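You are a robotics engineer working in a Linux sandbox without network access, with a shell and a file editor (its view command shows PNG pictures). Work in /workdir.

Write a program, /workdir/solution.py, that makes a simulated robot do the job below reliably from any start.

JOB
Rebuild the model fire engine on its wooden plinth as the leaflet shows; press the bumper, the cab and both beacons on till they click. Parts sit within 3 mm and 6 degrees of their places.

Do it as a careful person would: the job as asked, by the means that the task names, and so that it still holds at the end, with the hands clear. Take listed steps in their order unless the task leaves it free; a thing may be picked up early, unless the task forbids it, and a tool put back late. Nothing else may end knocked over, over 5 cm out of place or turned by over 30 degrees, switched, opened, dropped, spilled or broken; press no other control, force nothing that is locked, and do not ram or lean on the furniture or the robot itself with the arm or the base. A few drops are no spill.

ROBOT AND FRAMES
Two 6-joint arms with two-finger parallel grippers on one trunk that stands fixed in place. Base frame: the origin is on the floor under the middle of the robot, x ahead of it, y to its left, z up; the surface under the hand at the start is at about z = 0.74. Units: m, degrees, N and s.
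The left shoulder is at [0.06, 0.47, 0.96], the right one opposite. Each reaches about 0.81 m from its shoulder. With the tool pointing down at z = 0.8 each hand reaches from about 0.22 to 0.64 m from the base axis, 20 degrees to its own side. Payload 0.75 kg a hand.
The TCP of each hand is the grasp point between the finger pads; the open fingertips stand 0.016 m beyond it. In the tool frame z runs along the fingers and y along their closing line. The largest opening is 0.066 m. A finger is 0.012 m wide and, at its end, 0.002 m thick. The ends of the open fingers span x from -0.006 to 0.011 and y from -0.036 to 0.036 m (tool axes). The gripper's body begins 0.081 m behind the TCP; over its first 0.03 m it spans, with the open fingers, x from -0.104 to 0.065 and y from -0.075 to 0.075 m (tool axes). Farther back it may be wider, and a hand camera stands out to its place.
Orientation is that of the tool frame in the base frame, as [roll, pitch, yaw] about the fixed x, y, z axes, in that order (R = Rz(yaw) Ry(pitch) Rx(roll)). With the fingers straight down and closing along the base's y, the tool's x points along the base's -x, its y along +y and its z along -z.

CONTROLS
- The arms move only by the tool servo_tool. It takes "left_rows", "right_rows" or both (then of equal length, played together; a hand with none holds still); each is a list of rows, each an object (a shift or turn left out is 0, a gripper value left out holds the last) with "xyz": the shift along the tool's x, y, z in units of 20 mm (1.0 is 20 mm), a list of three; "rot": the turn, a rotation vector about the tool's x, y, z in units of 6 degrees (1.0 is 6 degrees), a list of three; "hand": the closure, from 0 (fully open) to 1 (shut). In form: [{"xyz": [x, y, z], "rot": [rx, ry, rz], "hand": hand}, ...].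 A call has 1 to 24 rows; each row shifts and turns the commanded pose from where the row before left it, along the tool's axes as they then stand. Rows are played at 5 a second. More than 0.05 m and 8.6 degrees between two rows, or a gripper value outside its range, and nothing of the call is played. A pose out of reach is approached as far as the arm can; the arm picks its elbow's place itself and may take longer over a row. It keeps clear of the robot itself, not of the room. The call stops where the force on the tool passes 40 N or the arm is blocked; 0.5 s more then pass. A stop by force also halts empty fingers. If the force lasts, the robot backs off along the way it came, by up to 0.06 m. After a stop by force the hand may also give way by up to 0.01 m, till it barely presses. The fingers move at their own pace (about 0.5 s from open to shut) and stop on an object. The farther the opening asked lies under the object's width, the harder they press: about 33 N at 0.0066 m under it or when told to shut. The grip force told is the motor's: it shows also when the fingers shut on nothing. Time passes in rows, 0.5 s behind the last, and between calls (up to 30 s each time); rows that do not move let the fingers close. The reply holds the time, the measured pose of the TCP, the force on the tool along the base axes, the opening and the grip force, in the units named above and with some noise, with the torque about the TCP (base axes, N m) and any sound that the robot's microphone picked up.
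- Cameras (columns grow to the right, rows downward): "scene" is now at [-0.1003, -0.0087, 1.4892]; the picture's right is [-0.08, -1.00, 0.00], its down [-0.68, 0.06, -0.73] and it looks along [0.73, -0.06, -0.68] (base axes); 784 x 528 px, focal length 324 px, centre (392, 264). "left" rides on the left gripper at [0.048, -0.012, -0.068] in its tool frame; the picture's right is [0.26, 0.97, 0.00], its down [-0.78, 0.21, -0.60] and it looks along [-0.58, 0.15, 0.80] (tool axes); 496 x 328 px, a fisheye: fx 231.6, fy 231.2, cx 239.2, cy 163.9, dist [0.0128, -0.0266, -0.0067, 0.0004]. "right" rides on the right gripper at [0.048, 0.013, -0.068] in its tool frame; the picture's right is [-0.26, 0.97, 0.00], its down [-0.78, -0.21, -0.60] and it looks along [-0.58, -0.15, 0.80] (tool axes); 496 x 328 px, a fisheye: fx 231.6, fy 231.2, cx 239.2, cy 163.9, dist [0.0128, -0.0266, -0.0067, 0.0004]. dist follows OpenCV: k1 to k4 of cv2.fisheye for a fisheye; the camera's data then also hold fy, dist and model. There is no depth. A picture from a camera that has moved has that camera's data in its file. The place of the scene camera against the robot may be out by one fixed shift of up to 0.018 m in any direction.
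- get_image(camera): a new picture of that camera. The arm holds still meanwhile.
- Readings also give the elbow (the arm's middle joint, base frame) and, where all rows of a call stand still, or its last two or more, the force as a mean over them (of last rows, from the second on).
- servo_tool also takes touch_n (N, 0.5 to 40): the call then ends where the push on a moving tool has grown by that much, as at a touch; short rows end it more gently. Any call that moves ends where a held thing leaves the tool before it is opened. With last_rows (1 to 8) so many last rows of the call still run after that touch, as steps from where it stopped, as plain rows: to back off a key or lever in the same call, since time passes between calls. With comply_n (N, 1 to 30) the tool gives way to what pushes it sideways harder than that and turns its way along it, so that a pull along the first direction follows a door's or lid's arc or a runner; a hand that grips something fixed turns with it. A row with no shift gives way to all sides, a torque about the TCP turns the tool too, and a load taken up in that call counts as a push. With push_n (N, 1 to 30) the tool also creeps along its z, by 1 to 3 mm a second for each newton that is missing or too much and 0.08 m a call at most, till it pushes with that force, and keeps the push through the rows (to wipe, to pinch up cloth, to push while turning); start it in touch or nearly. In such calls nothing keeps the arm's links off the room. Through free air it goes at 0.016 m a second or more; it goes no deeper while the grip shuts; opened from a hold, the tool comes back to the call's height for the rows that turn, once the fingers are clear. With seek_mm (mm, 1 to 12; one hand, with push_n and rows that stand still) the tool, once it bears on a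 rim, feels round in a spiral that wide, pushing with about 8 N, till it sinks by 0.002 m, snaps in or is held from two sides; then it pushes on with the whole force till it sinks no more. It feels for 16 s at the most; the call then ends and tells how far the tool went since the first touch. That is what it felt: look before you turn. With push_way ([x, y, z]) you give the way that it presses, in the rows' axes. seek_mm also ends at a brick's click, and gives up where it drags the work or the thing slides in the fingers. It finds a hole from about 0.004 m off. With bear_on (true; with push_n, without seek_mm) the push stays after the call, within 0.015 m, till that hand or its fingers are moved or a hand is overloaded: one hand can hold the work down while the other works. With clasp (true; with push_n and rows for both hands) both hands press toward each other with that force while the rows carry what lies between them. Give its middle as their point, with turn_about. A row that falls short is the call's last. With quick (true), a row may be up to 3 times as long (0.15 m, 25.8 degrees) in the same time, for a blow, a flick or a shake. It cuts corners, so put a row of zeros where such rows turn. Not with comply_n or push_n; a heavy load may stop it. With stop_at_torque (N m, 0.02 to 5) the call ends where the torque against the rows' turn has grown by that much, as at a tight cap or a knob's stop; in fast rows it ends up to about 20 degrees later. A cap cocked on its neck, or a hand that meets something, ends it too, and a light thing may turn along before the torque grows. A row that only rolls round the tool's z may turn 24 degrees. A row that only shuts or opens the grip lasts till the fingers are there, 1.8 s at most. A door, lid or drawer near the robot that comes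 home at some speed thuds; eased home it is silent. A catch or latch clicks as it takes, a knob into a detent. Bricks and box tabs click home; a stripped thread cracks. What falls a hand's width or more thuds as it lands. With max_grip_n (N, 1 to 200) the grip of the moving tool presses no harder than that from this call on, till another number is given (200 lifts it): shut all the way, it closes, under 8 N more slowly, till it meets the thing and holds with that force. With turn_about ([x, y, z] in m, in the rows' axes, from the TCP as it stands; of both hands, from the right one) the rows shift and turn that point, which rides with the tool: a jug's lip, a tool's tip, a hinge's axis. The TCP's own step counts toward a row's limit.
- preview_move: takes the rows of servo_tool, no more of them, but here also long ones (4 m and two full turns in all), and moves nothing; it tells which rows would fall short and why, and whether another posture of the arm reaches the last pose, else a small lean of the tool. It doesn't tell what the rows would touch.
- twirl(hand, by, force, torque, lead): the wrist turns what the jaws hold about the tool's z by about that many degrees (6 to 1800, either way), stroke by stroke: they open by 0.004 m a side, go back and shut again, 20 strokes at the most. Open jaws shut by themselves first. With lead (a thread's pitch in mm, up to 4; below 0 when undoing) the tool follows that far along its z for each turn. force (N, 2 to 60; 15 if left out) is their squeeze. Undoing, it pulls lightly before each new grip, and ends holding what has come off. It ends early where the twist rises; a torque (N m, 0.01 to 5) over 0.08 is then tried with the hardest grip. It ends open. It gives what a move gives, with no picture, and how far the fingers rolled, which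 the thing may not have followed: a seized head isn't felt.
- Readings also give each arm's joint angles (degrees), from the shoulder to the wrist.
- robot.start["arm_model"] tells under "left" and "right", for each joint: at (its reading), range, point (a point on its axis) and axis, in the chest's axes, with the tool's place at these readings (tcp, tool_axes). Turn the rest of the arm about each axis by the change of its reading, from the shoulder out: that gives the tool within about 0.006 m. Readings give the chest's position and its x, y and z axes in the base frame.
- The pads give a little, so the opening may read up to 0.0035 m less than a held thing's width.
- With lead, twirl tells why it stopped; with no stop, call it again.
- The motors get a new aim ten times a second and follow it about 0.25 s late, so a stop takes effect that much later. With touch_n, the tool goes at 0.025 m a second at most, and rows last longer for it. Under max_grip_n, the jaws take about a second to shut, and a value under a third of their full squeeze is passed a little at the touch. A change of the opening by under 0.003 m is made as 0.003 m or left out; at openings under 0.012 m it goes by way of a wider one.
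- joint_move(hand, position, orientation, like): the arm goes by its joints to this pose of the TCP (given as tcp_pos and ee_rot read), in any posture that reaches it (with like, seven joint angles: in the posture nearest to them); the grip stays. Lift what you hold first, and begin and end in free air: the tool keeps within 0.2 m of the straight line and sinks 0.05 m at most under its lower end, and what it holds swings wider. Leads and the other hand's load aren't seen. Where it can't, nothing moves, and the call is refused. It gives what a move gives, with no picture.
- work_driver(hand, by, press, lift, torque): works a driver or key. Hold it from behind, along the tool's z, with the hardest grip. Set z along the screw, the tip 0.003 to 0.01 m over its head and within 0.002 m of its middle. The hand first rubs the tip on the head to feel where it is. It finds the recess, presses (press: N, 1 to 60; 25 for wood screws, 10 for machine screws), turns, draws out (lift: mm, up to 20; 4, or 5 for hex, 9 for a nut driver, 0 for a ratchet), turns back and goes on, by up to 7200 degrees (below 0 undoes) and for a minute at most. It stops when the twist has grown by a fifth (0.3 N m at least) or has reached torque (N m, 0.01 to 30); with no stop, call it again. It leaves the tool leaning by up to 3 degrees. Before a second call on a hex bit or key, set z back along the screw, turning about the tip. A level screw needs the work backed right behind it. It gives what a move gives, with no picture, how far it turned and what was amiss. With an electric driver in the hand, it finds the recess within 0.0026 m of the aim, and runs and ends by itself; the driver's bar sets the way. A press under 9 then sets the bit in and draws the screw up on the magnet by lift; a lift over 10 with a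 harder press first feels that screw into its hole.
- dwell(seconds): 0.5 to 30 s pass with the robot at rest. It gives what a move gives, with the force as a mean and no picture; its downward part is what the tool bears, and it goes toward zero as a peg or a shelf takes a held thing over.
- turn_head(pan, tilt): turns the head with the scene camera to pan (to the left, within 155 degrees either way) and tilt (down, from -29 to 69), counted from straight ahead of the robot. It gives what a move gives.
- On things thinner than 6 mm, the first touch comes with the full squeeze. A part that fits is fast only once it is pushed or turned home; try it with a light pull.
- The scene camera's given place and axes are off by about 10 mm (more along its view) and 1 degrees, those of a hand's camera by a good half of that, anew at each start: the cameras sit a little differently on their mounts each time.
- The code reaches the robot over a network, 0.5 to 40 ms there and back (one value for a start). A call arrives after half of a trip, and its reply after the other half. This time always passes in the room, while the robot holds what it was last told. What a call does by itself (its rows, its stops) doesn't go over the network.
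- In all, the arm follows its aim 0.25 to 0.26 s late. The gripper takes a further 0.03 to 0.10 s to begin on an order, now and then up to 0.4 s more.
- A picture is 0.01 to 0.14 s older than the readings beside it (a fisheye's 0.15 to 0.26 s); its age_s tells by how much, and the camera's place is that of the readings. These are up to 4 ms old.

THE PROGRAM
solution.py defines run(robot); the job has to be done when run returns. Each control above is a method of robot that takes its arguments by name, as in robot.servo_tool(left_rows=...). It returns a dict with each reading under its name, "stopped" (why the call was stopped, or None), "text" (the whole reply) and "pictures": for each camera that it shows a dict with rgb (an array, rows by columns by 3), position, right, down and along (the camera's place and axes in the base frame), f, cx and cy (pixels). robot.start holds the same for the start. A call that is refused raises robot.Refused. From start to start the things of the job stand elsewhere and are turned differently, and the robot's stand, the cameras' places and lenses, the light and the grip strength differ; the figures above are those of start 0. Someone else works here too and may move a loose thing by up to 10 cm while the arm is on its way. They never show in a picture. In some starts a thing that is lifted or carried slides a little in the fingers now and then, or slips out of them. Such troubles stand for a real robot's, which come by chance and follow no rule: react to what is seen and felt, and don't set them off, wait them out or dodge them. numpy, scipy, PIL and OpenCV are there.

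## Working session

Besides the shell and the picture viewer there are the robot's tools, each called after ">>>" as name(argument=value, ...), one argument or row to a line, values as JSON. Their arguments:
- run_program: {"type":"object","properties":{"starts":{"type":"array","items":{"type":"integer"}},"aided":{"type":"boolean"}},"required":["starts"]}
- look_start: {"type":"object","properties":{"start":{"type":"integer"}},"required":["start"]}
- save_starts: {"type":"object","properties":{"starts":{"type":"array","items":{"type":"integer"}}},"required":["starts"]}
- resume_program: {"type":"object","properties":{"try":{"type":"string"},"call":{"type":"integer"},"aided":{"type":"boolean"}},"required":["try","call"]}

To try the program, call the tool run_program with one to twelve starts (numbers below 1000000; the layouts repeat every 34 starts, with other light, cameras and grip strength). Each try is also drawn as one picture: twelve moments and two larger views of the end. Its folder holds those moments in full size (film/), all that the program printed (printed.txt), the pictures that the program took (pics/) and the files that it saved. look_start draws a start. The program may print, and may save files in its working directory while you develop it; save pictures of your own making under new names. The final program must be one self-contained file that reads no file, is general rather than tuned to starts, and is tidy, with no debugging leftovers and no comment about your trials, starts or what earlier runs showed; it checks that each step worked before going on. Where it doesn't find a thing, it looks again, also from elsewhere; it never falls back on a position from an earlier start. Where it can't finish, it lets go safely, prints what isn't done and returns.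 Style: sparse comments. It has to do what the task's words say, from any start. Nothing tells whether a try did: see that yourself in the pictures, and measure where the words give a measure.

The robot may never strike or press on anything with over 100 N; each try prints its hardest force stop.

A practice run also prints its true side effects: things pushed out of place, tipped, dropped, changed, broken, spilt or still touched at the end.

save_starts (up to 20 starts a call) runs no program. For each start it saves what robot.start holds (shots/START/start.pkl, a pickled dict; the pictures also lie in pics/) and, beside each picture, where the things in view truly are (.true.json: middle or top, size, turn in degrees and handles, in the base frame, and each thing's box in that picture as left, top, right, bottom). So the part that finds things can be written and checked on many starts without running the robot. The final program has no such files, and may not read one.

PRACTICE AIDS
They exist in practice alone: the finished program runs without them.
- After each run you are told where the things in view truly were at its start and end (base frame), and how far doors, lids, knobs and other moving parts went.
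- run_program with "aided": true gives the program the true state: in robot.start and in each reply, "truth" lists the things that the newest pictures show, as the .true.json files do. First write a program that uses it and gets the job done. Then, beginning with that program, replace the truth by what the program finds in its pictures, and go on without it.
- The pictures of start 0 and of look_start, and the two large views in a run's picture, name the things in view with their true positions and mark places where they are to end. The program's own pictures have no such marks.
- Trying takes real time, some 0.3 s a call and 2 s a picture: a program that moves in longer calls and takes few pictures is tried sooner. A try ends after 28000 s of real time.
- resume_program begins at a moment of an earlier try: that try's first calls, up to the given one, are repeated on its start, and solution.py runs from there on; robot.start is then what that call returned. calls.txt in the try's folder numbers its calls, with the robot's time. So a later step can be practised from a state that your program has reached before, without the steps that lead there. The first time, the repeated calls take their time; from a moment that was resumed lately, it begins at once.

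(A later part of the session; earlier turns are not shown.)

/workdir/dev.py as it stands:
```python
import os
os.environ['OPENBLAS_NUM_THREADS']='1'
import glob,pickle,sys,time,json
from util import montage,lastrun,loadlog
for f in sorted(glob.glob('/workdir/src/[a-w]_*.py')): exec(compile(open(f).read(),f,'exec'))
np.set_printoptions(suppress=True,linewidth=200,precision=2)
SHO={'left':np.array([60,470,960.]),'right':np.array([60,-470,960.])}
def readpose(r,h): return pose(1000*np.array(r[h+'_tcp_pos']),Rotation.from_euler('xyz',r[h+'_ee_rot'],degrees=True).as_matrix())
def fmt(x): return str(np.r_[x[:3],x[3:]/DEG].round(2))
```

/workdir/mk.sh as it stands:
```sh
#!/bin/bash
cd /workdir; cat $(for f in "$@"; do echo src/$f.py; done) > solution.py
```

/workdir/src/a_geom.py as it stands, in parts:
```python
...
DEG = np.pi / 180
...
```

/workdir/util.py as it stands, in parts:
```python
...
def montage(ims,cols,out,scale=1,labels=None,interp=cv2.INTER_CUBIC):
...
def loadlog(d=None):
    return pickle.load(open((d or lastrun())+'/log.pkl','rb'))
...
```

>>> run_program(
  starts=[2],
  aided=true,
)

```text
start 2: the program crashed; ended at 198 s after 254 calls; force stops 0; side effects: none; picture: runs/010_start2/film.png
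truly, at the start (base frame, m): fire engine chassis middle [0.511, -0.047, 0.784], turned -90.0 degrees; headlight panel middle [0.711, 0.176, 0.749], turned 1.0 degrees; brass bell middle [0.552, 0.232, 0.756], turned 147.0 degrees; siren middle [0.597, 0.186, 0.758], turned 79.0 degrees; cab interior middle [0.333, 0.152, 0.765], turned 57.0 degrees; engine cover middle [0.306, 0.258, 0.761], turned -113.0 degrees; tool locker middle [0.633, -0.387, 0.752], turned -148.0 degrees; yellow ladder middle [0.524, -0.31, 0.755], turned 142.0 degrees; boom cradle middle [0.512, -0.462, 0.767], turned 147.0 degrees; boom turret middle [0.374, -0.297, 0.764], turned 57.0 degrees; main boom middle [0.401, -0.052, 0.758], turned -88.0 degrees; basket boom middle [0.324, -0.12, 0.754], turned 93.0 degrees; rescue basket middle [0.387, -0.364, 0.76], turned 71.0 degrees; front bumper middle [0.629, 0.289, 0.753], turned 25.0 degrees; fire engine cab middle [0.418, 0.376, 0.778], turned 40.0 degrees; amber beacon middle [0.34, 0.329, 0.755], turned -50.0 degrees
truly, at the end (base frame, m): fire engine chassis middle [0.511, -0.047, 0.784], turned -90.0 degrees; headlight panel middle [0.711, 0.176, 0.749], turned 1.0 degrees; brass bell middle [0.552, 0.232, 0.756], turned 147.0 degrees; siren middle [0.597, 0.186, 0.758], turned 79.0 degrees; cab interior middle [0.333, 0.152, 0.765], turned 57.0 degrees; engine cover middle [0.306, 0.258, 0.761], turned -113.0 degrees; tool locker middle [0.633, -0.387, 0.752], turned -148.0 degrees; yellow ladder middle [0.524, -0.31, 0.755], turned 142.0 degrees; boom cradle middle [0.512, -0.462, 0.767], turned 147.0 degrees; boom turret middle [0.374, -0.297, 0.764], turned 57.0 degrees; main boom middle [0.401, -0.052, 0.758], turned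 -88.0 degrees; basket boom middle [0.324, -0.12, 0.754], turned 93.0 degrees; rescue basket middle [0.387, -0.364, 0.76], turned 71.0 degrees; front bumper middle [0.629, 0.289, 0.753], turned 25.0 degrees; fire engine cab middle [0.418, 0.376, 0.778], turned 40.0 degrees; amber beacon middle [0.34, 0.329, 0.755], turned -50.0 degrees
time: 1.8
left_tcp_pos: [0.2999, 0.4493, 0.997]
left_ee_rot: [180.0, -0.9, 179.8]
left_force: [9.0, -1.3, 3.0]
left_wrist_torque: [-0.05, 0.37, 0.04]
left_gripper_width: 0.066
left_grasp_force: 0.1
left_joint angles: [4.9, -20.4, 0.0, 123.0, 0.1, 78.3, 4.7]
left_elbow: [0.0111, 0.4742, 1.2619]
right_tcp_pos: [0.4075, -0.3092, 1.0626]
right_ee_rot: [-179.6, -0.7, -179.8]
right_force: [4.3, 1.6, 2.6
time: 3.3
left_tcp_pos: [0.2994, 0.4493, 0.9962]
left_ee_rot: [180.0, -0.9, 179.8]
left_force: [7.8, -0.8, 3.5]
left_wrist_torque: [-0.04, 0.4, 0.05]
left_gripper_width: 0.066
left_grasp_force: 0.0
left_joint angles: [4.9, -20.5, 0.0, 123.2, 0.1, 78.3, 4.7]
left_elbow: [0.0111, 0.4742, 1.2619]
right_tcp_pos: [0.2999, -0.4496, 0.9968]
right_ee_rot: [-179.9, -0.9, -179.9]
right_force: [8.9, 1.3, 3.1
Traceback (most recent call last):
  File "solution.py", line 319, in run
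    m=play(h,[c+B*(-1)**i*a for i,a in enumerate(np.linspace(2.5,1,n))]+[c],'dither'); log[-1]['a']=n
  File "solution.py", line 302, in play
    r=robot.servo_tool(**{h+'_rows':rows}); m=inverse(SHO[h],readpose(r,h))[0]
Refused: row 2 steps farther than a row can; nothing moved
```

```bash
cd /workdir; python -c "import matplotlib; print(matplotlib.__version__)"; cat > plot.py <<'E'
import numpy as np,cv2
def plot(series,title='',w=640,h=300,dots=False):
    im=np.full((h,w,3),255,np.uint8); X=np.concatenate([np.asarray(s[0],float) for s in series]); Y=np.concatenate([np.asarray(s[1],float) for s in series])
    x0,x1,y0,y1=X.min(),X.max(),Y.min(),Y.max(); x1+=1e-9; y1+=1e-9
    f=lambda x,y:(int(45+(x-x0)/(x1-x0)*(w-55)),int(h-20-(y-y0)/(y1-y0)*(h-40)))
    def ticks(a,b):
        st=10**np.floor(np.log10((b-a)/3)); st*=5 if (b-a)/st>18 else 2 if (b-a)/st>9 else 1
        return np.arange(np.ceil(a/st),b/st)*st
    for y in ticks(y0,y1): cv2.line(im,f(x0,y),f(x1,y),(225,225,225)); cv2.putText(im,'%g'%round(y,3),(2,f(x0,y)[1]+4),0,.4,(0,0,0))
    for x in ticks(x0,x1): cv2.line(im,f(x,y0),f(x,y1),(225,225,225)); cv2.putText(im,'%g'%round(x,3),(f(x,y0)[0]-8,h-4),0,.4,(0,0,0))
    for s,c in zip(series,[(220,0,0),(0,0,220),(0,160,0),(200,120,0),(160,0,160),(0,160,160)]*3):
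        P=[f(x,y) for x,y in zip(*s)]
        for a in P: cv2.circle(im,a,2,c,-1)
        if not dots:
            for a,b in zip(P,P[1:]): cv2.line(im,a,b,c)
    cv2.putText(im,title,(50,14),0,.5,(0,0,0)); return im
E
cat > t1.py <<'E'
from dev import *
from plot import plot
L=loadlog(); R=[e for e in L if e['tag']=='ramp']; ims=[]
for j in range(6): ims.append(plot([(range(len(R)),[(e[k][j]-R[0]['q'][j])/DEG for e in R]) for k in('cmd','q')],'ramp q%d'%(j+1)))
P=[(e['a'],(e['q']-a['q'])/DEG) for a,e in zip(L,L[1:]) if e['tag']=='pulse']
for j in range(6): ims.append(plot([([p[0] for p in P],[p[1][j] for p in P])],'pulse q%d'%(j+1),dots=True))
montage(ims,3,'v/a.png')
for n in (4,8,14):
    D=np.array([(e['q']-e['cmd'])/DEG for e in L if e['tag']=='dither' and e['a']==n]); print(n,D.mean(0),D.std(0))
E
python t1.py
```

```text
Traceback (most recent call last):
  File "<string>", line 1, in <module>
    import matplotlib; print(matplotlib.__version__)
    ^^^^^^^^^^^^^^^^^
ModuleNotFoundError: No module named 'matplotlib'
Traceback (most recent call last):
  File "/workdir/t1.py", line 3, in <module>
    L=loadlog(); R=[e for e in L if e['tag']=='ramp']; ims=[]
  File "/workdir/util.py", line 37, in loadlog
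    return pickle.load(open((d or lastrun())+'/log.pkl','rb'))
                       ~~~~^^^^^^^^^^^^^^^^^^^^^^^^^^^^^^^^^^
FileNotFoundError: [Errno 2] No such file or directory: '/workdir/runs/010_start2/log.pkl'
```

View /workdir/v/a.png

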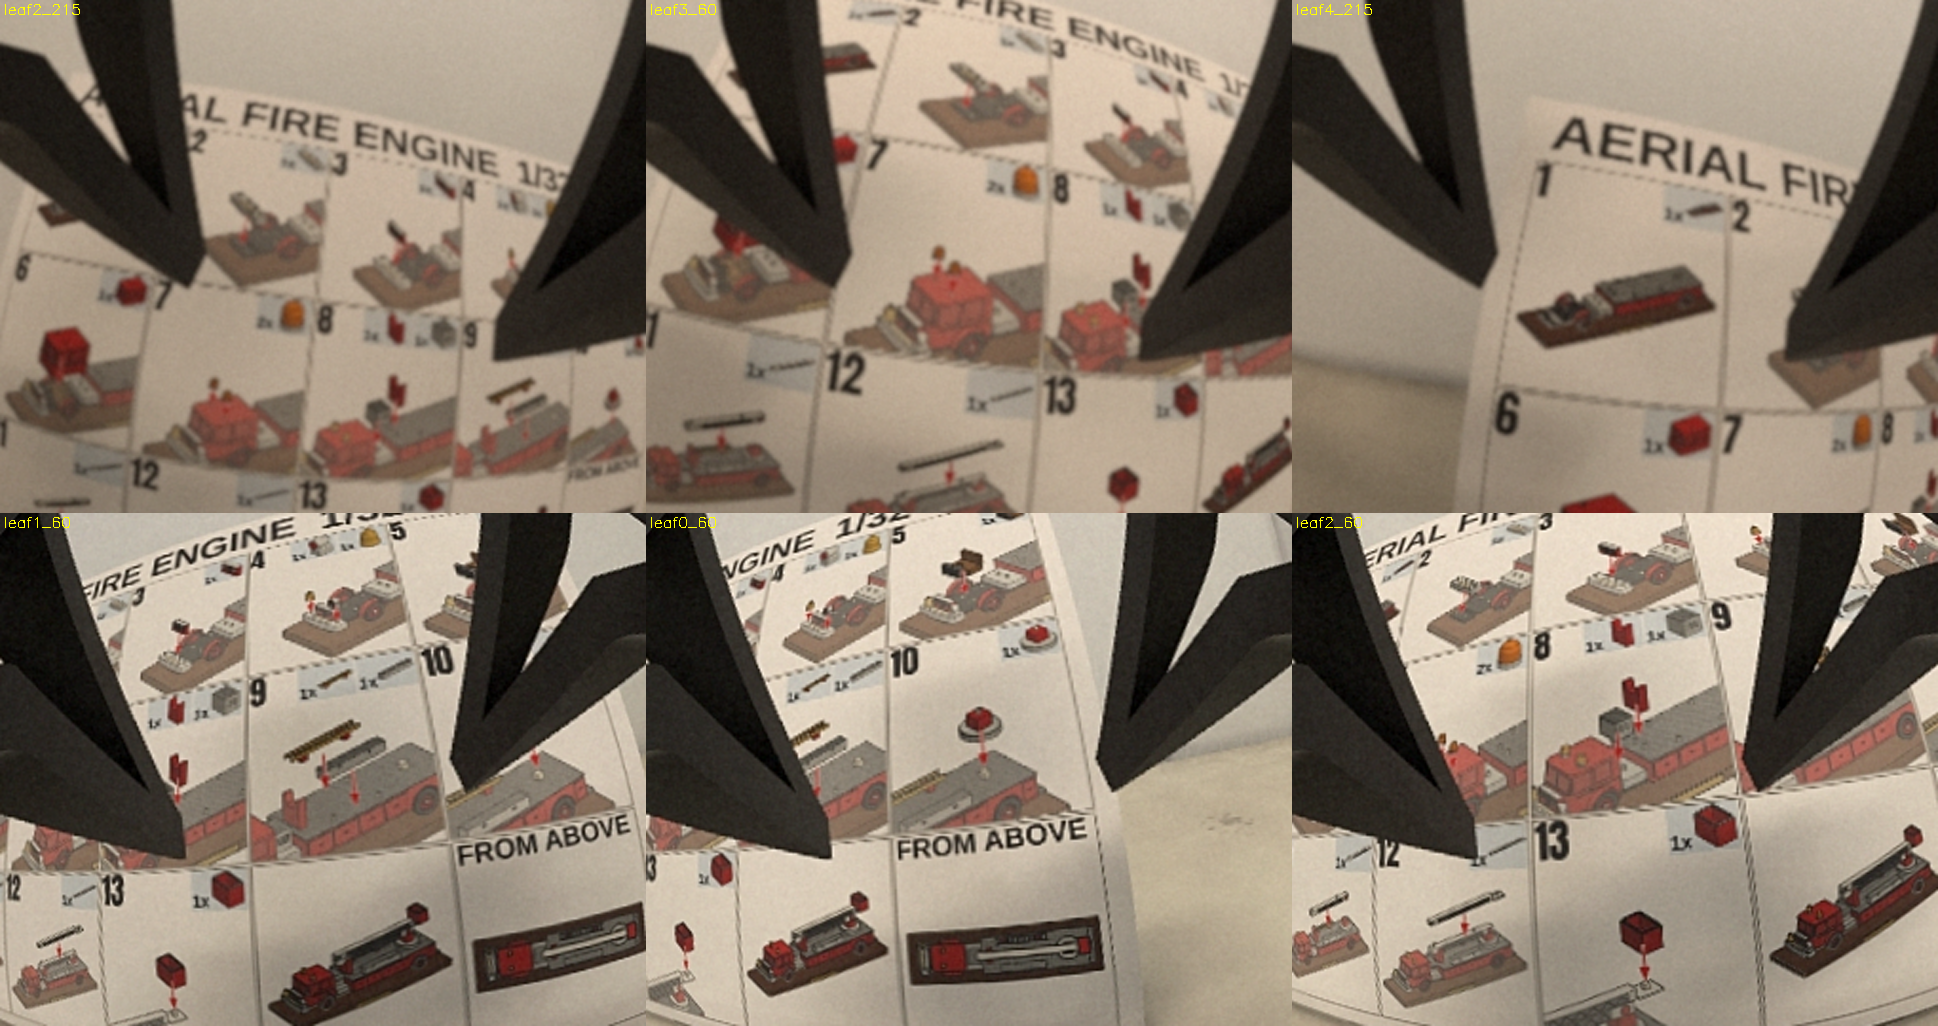

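```bash
cd /workdir; sed -i 's/np.linspace(2.5,1,n)/np.linspace(2,1,n)/; s/c+B\*(-1)\*\*i\*a for/c+B*[1,.9,-1,1,1,1]*(-1)**i*a for/' src/x6.py; ./mk.sh a_geom d_kin x6
```

```text
(no output)
```

>>> run_program(
  starts=[2],
  aided=true,
)

```text
start 2: the program ran to its end; ended at 256 s after 277 calls; force stops 0; side effects: none; picture: runs/011_start2/film.png
truly, at the start (base frame, m): fire engine chassis middle [0.511, -0.047, 0.784], turned -90.0 degrees; headlight panel middle [0.711, 0.176, 0.749], turned 1.0 degrees; brass bell middle [0.552, 0.232, 0.756], turned 147.0 degrees; siren middle [0.597, 0.186, 0.758], turned 79.0 degrees; cab interior middle [0.333, 0.152, 0.765], turned 57.0 degrees; engine cover middle [0.306, 0.258, 0.761], turned -113.0 degrees; tool locker middle [0.633, -0.387, 0.752], turned -148.0 degrees; yellow ladder middle [0.524, -0.31, 0.755], turned 142.0 degrees; boom cradle middle [0.512, -0.462, 0.767], turned 147.0 degrees; boom turret middle [0.374, -0.297, 0.764], turned 57.0 degrees; main boom middle [0.401, -0.052, 0.758], turned -88.0 degrees; basket boom middle [0.324, -0.12, 0.754], turned 93.0 degrees; rescue basket middle [0.387, -0.364, 0.76], turned 71.0 degrees; front bumper middle [0.629, 0.289, 0.753], turned 25.0 degrees; fire engine cab middle [0.418, 0.376, 0.778], turned 40.0 degrees; amber beacon middle [0.34, 0.329, 0.755], turned -50.0 degrees
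truly, at the end (base frame, m): fire engine chassis middle [0.511, -0.047, 0.784], turned -90.0 degrees; headlight panel middle [0.711, 0.176, 0.749], turned 1.0 degrees; brass bell middle [0.552, 0.232, 0.756], turned 147.0 degrees; siren middle [0.597, 0.186, 0.758], turned 79.0 degrees; cab interior middle [0.333, 0.152, 0.765], turned 57.0 degrees; engine cover middle [0.306, 0.258, 0.761], turned -113.0 degrees; tool locker middle [0.633, -0.387, 0.752], turned -148.0 degrees; yellow ladder middle [0.524, -0.31, 0.755], turned 142.0 degrees; boom cradle middle [0.512, -0.462, 0.767], turned 147.0 degrees; boom turret middle [0.374, -0.297, 0.764], turned 57.0 degrees; main boom middle [0.401, -0.052, 0.758], turned -88.0 degrees; basket boom middle [0.324, -0.12, 0.754], turned 93.0 degrees; rescue basket middle [0.387, -0.364, 0.76], turned 71.0 degrees; front bumper middle [0.629, 0.289, 0.753], turned 25.0 degrees; fire engine cab middle [0.418, 0.376, 0.778], turned 40.0 degrees; amber beacon middle [0.34, 0.329, 0.755], turned -50.0 degrees
time: 1.8
left_tcp_pos: [0.2999, 0.4493, 0.997]
left_ee_rot: [180.0, -0.9, 179.8]
left_force: [9.0, -1.3, 3.0]
left_wrist_torque: [-0.05, 0.37, 0.04]
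left_gripper_width: 0.066
left_grasp_force: 0.1
left_joint angles: [4.9, -20.4, 0.0, 123.0, 0.1, 78.3, 4.7]
left_elbow: [0.0111, 0.4742, 1.2619]
right_tcp_pos: [0.4075, -0.3092, 1.0626]
right_ee_rot: [-179.6, -0.7, -179.8]
right_force: [4.3, 1.6, 2.6
time: 3.3
left_tcp_pos: [0.2994, 0.4493, 0.9962]
left_ee_rot: [180.0, -0.9, 179.8]
left_force: [7.8, -0.8, 3.5]
left_wrist_torque: [-0.04, 0.4, 0.05]
left_gripper_width: 0.066
left_grasp_force: 0.0
left_joint angles: [4.9, -20.5, 0.0, 123.2, 0.1, 78.3, 4.7]
left_elbow: [0.0111, 0.4742, 1.2619]
right_tcp_pos: [0.2999, -0.4496, 0.9968]
right_ee_rot: [-179.9, -0.9, -179.9]
right_force: [8.9, 1.3, 3.1
```

```bash
cd /workdir; python t1.py
```

```text
4 [-0.16  0.92  0.81 -0.04 -0.04  0.02] [0.05 0.17 0.22 0.08 0.17 0.12]
8 [-0.2   0.84  0.89 -0.04 -0.09  0.01] [0.03 0.14 0.17 0.05 0.13 0.07]
14 [-0.19  0.72  1.08  0.   -0.19  0.02] [0.06 0.1  0.14 0.05 0.12 0.12]
```

```bash
cd /workdir; ls; ls src; wc -l src/*; cat t1.py; cat src/x6.py src/x_base.py
```

```text
cfit.py
crops.py
dev.py
f1.py
ffit.py
g1.py
g2.py
k1.py
mfit.py
mk.sh
o3.py
ortho.py
pfit.py
pics
plot.py
prep.py
runs
shots
solution.py
src
start0
t1.py
tab.py
tab2.py
tab3.py
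util.py
v
a_geom.py
b_prim.py
c_pic.py
d_kin.py
e_fit.py
x1.py
x2.py
x3.py
x4.py
x5.py
x6.py
x_base.py
  190 src/a_geom.py
   23 src/b_prim.py
  206 src/c_pic.py
  101 src/d_kin.py
   37 src/e_fit.py
   19 src/x1.py
   22 src/x2.py
   49 src/x3.py
   16 src/x4.py
   32 src/x5.py
   29 src/x6.py
   72 src/x_base.py
  796 total
from dev import *
from plot import plot
L=loadlog(); R=[e for e in L if e['tag']=='ramp']; ims=[]
for j in range(6): ims.append(plot([(range(len(R)),[(e[k][j]-R[0]['q'][j])/DEG for e in R]) for k in('cmd','q')],'ramp q%d'%(j+1)))
P=[(e['a'],(e['q']-a['q'])/DEG) for a,e in zip(L,L[1:]) if e['tag']=='pulse']
for j in range(6): ims.append(plot([([p[0] for p in P],[p[1][j] for p in P])],'pulse q%d'%(j+1),dots=True))
montage(ims,3,'v/a.png')
for n in (4,8,14):
    D=np.array([(e['q']-e['cmd'])/DEG for e in L if e['tag']=='dither' and e['a']==n]); print(n,D.mean(0),D.std(0))
import pickle
SHO={'left':np.array([60,470,960.]),'right':np.array([60,-470,960.])}
def readpose(r,h): return pose(1000*np.array(r[h+'_tcp_pos']),Rotation.from_euler('xyz',r[h+'_ee_rot'],degrees=True).as_matrix())
def run(robot):
    log=[]; rng=np.random.default_rng(1); cmd={}
    def play(h,qs,tag):
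        rows=[]
        for q in qs:
            T=forward(SHO[h],q); d=inv(cmd[h])@T; cmd[h]=T
            rows.append({'xyz':(d[:3,3]/20).tolist(),'rot':(rotvec(d[:3,:3])/DEG/6).tolist()})
        r=robot.servo_tool(**{h+'_rows':rows}); m=inverse(SHO[h],readpose(r,h))[0]
        log.append(dict(h=h,tag=tag,cmd=q,q=m,t=r['time'],F=r[h+'_force'],M=r[h+'_wrist_torque'],J=r[h+'_joint angles'],stopped=r['stopped'])); return m
    for h,sg in (('left',1),('right',-1)):
        T=pose([300,450*sg,1000],ry(np.pi)); r=robot.joint_move(hand=h,position=(T[:3,3]/1000).tolist(),orientation=[180,0,180]); cmd[h]=T; print(r['text'][:400])
    B=np.array([.25,.9,.55,.35,.35,.3])*DEG
    h='left'; q=inverse(SHO[h],pose([480,120,930],rz(-.7)@ry(np.pi)))[0]; q0=inverse(SHO[h],cmd[h])[0]
    play(h,[q0+(q-q0)*(i+1)/20 for i in range(20)],'go')
    S=np.array([0,1.27*gravity_load(q)[1],.45,0,0,0])*DEG
    c=q-S
    for d in (1,-1,1):
        for i in range(50 if d<0 else 40): c=c+d*B*.1; m=play(h,[c],'ramp')
    for d in (1,-1):
        for a in (.8,1,1.1,1.2,1.3,1.4,1.5,1.75,2,2.5):
            for k in range(3):
                c=m-S; play(h,[c],'rest'); m=play(h,[c+d*a*B,c],'pulse'); log[-1]['a']=a*d
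    for k in range(24):
        t=m+rng.normal(size=6)*.3*DEG; c=t-S; n=(4,8,14)[k%3]
        m=play(h,[c+B*[1,.9,-1,1,1,1]*(-1)**i*a for i,a in enumerate(np.linspace(2,1,n))]+[c],'dither'); log[-1]['a']=n
    pickle.dump(log,open('log.pkl','wb'))
import numpy as np, time, pickle
from scipy.spatial.transform import Rotation as Rot
UPPER, FORE, HAND, BEND = 0.30594, 0.300, 0.1997, np.radians(11.31)
def rx(a): c,s=np.cos(a),np.sin(a); return np.array([[1,0,0],[0,c,-s],[0,s,c]])
def ry(a): c,s=np.cos(a),np.sin(a); return np.array([[c,0,s],[0,1,0],[-s,0,c]])
def rz(a): c,s=np.cos(a),np.sin(a); return np.array([[c,-s,0],[s,c,0],[0,0,1]])
def orient(heading,lean):
    return rz(np.radians(heading))@ry(np.pi-np.radians(lean))
SH={'left':np.array([0.06,0.47,0.96]),'right':np.array([0.06,-0.47,0.96])}
def fk(h,q):
    a,s,e,r,w,t=q
    R1=rz(a); el=SH[h]+R1@ry(s+BEND)@[0,0,UPPER]
    R3=R1@ry(s+e); wr=el+R3@[0,0,FORE]
    R=R3@rz(r)@ry(w)@rz(t)
    return wr+R[:,2]*HAND,R
def ik(h,p,R):
    d=p-R[:,2]*HAND-SH[h]; L=np.linalg.norm(d)
    Lc=min(L,UPPER+FORE-1e-6)
    a=np.arctan2(d[1],d[0]); el=np.arctan2(np.hypot(d[0],d[1]),d[2])
    s=el-np.arccos(np.clip((UPPER**2+Lc*Lc-FORE**2)/(2*UPPER*Lc),-1,1))-BEND
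    e=np.pi-np.arccos((UPPER**2+FORE**2-Lc*Lc)/(2*UPPER*FORE))+BEND
    M=(rz(a)@ry(s+e)).T@R
    return np.array([a,s,e,np.arctan2(M[1,2],M[0,2]),np.arccos(np.clip(M[2,2],-1,1)),np.arctan2(M[2,1],-M[2,0])]),L
class Bot:
    def __init__(s,robot):
        s.robot=robot; s.r=robot.start; s.log=[]; s.n=0
        s.cmd={h:s.pose(h) for h in SH}
        s.truth={}
        s.note(s.r,'start')
    def note(s,r,tag):
        if 'time' in r: s.r=r
        for t in r.get('truth',[]) or []:
            s.truth[t['name']]=t
        d={k:v for k,v in r.items() if k not in('arm_model',)}
        d['tag']=tag; d['cmd']=dict(s.cmd); s.log.append(d)
        return r
    def save(s): pickle.dump(s.log,open('log.pkl','wb'))
    def pose(s,h): return np.array(s.r[h+'_tcp_pos']),Rot.from_euler('xyz',s.r[h+'_ee_rot'],degrees=True).as_matrix()
    def play(s,h,poses,hand=None,tag='',**kw):
        for i in range(0,len(poses),24):
            rows=[]; p0,R0=s.cmd[h]
            for p,R in poses[i:i+24]:
                row={'xyz':(R0.T@(p-p0)/0.02).tolist(),'rot':(Rot.from_matrix(R0.T@R).as_rotvec(degrees=True)/6).tolist()}
                if hand is not None: row['hand']=hand
                rows.append(row); p0,R0=p,R
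            s.cmd[h]=(p0,R0)
            r=s.note(s.robot.servo_tool(**{h+'_rows':rows},**kw),tag)
            if r['stopped']:
                print('stopped',tag,r['stopped']); s.cmd[h]=s.pose(h); break
        return s.r
    def path(s,h,p1,R1,step=0.04,turn=8):
        p0,R0=s.cmd[h]; t0=ik(h,p0,R0)[0][5]; t1=ik(h,p1,R1)[0][5]
        def at(u):
            p=p0+(p1-p0)*u; z=R0[:,2]*(1-u)+R1[:,2]*u; z/=np.linalg.norm(z)
            x=np.cross([0,1,0],z); x/=np.linalg.norm(x); R=np.stack([x,np.cross(z,x),z],1)
            return p,R@rz(t0+(t1-t0)*u-ik(h,p,R)[0][5])
        n=max(1,int(np.ceil(np.linalg.norm(p1-p0)/step)))
        while True:
            P=[at(i/n) for i in range(n+1)]
            if max(np.degrees(Rot.from_matrix(a[1].T@b[1]).magnitude()) for a,b in zip(P,P[1:]))<=turn: return P[1:]
            n+=1
    def go(s,h,p,R,hold=0,step=0.04,**kw):
        P=s.path(h,np.array(p,float),R,step)
        return s.play(h,P+[P[-1]]*hold,**kw)
    def reach(s,h,p,R,n=1,**kw):
        p=np.array(p,float); p0,R0=s.cmd[h]; pm,Rm=s.pose(h)
        s.go(h,p+(p0-pm)*0.5,R,**kw)
        for i in range(n):
            pm,Rm=s.pose(h); p0,R0=s.cmd[h]
            s.go(h,p0+p-pm,R@Rm.T@R0,hold=1,**kw)
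    def pic(s,cam,tag=''):
        return s.note(s.robot.get_image(camera=cam),tag)['pictures'][cam]
```

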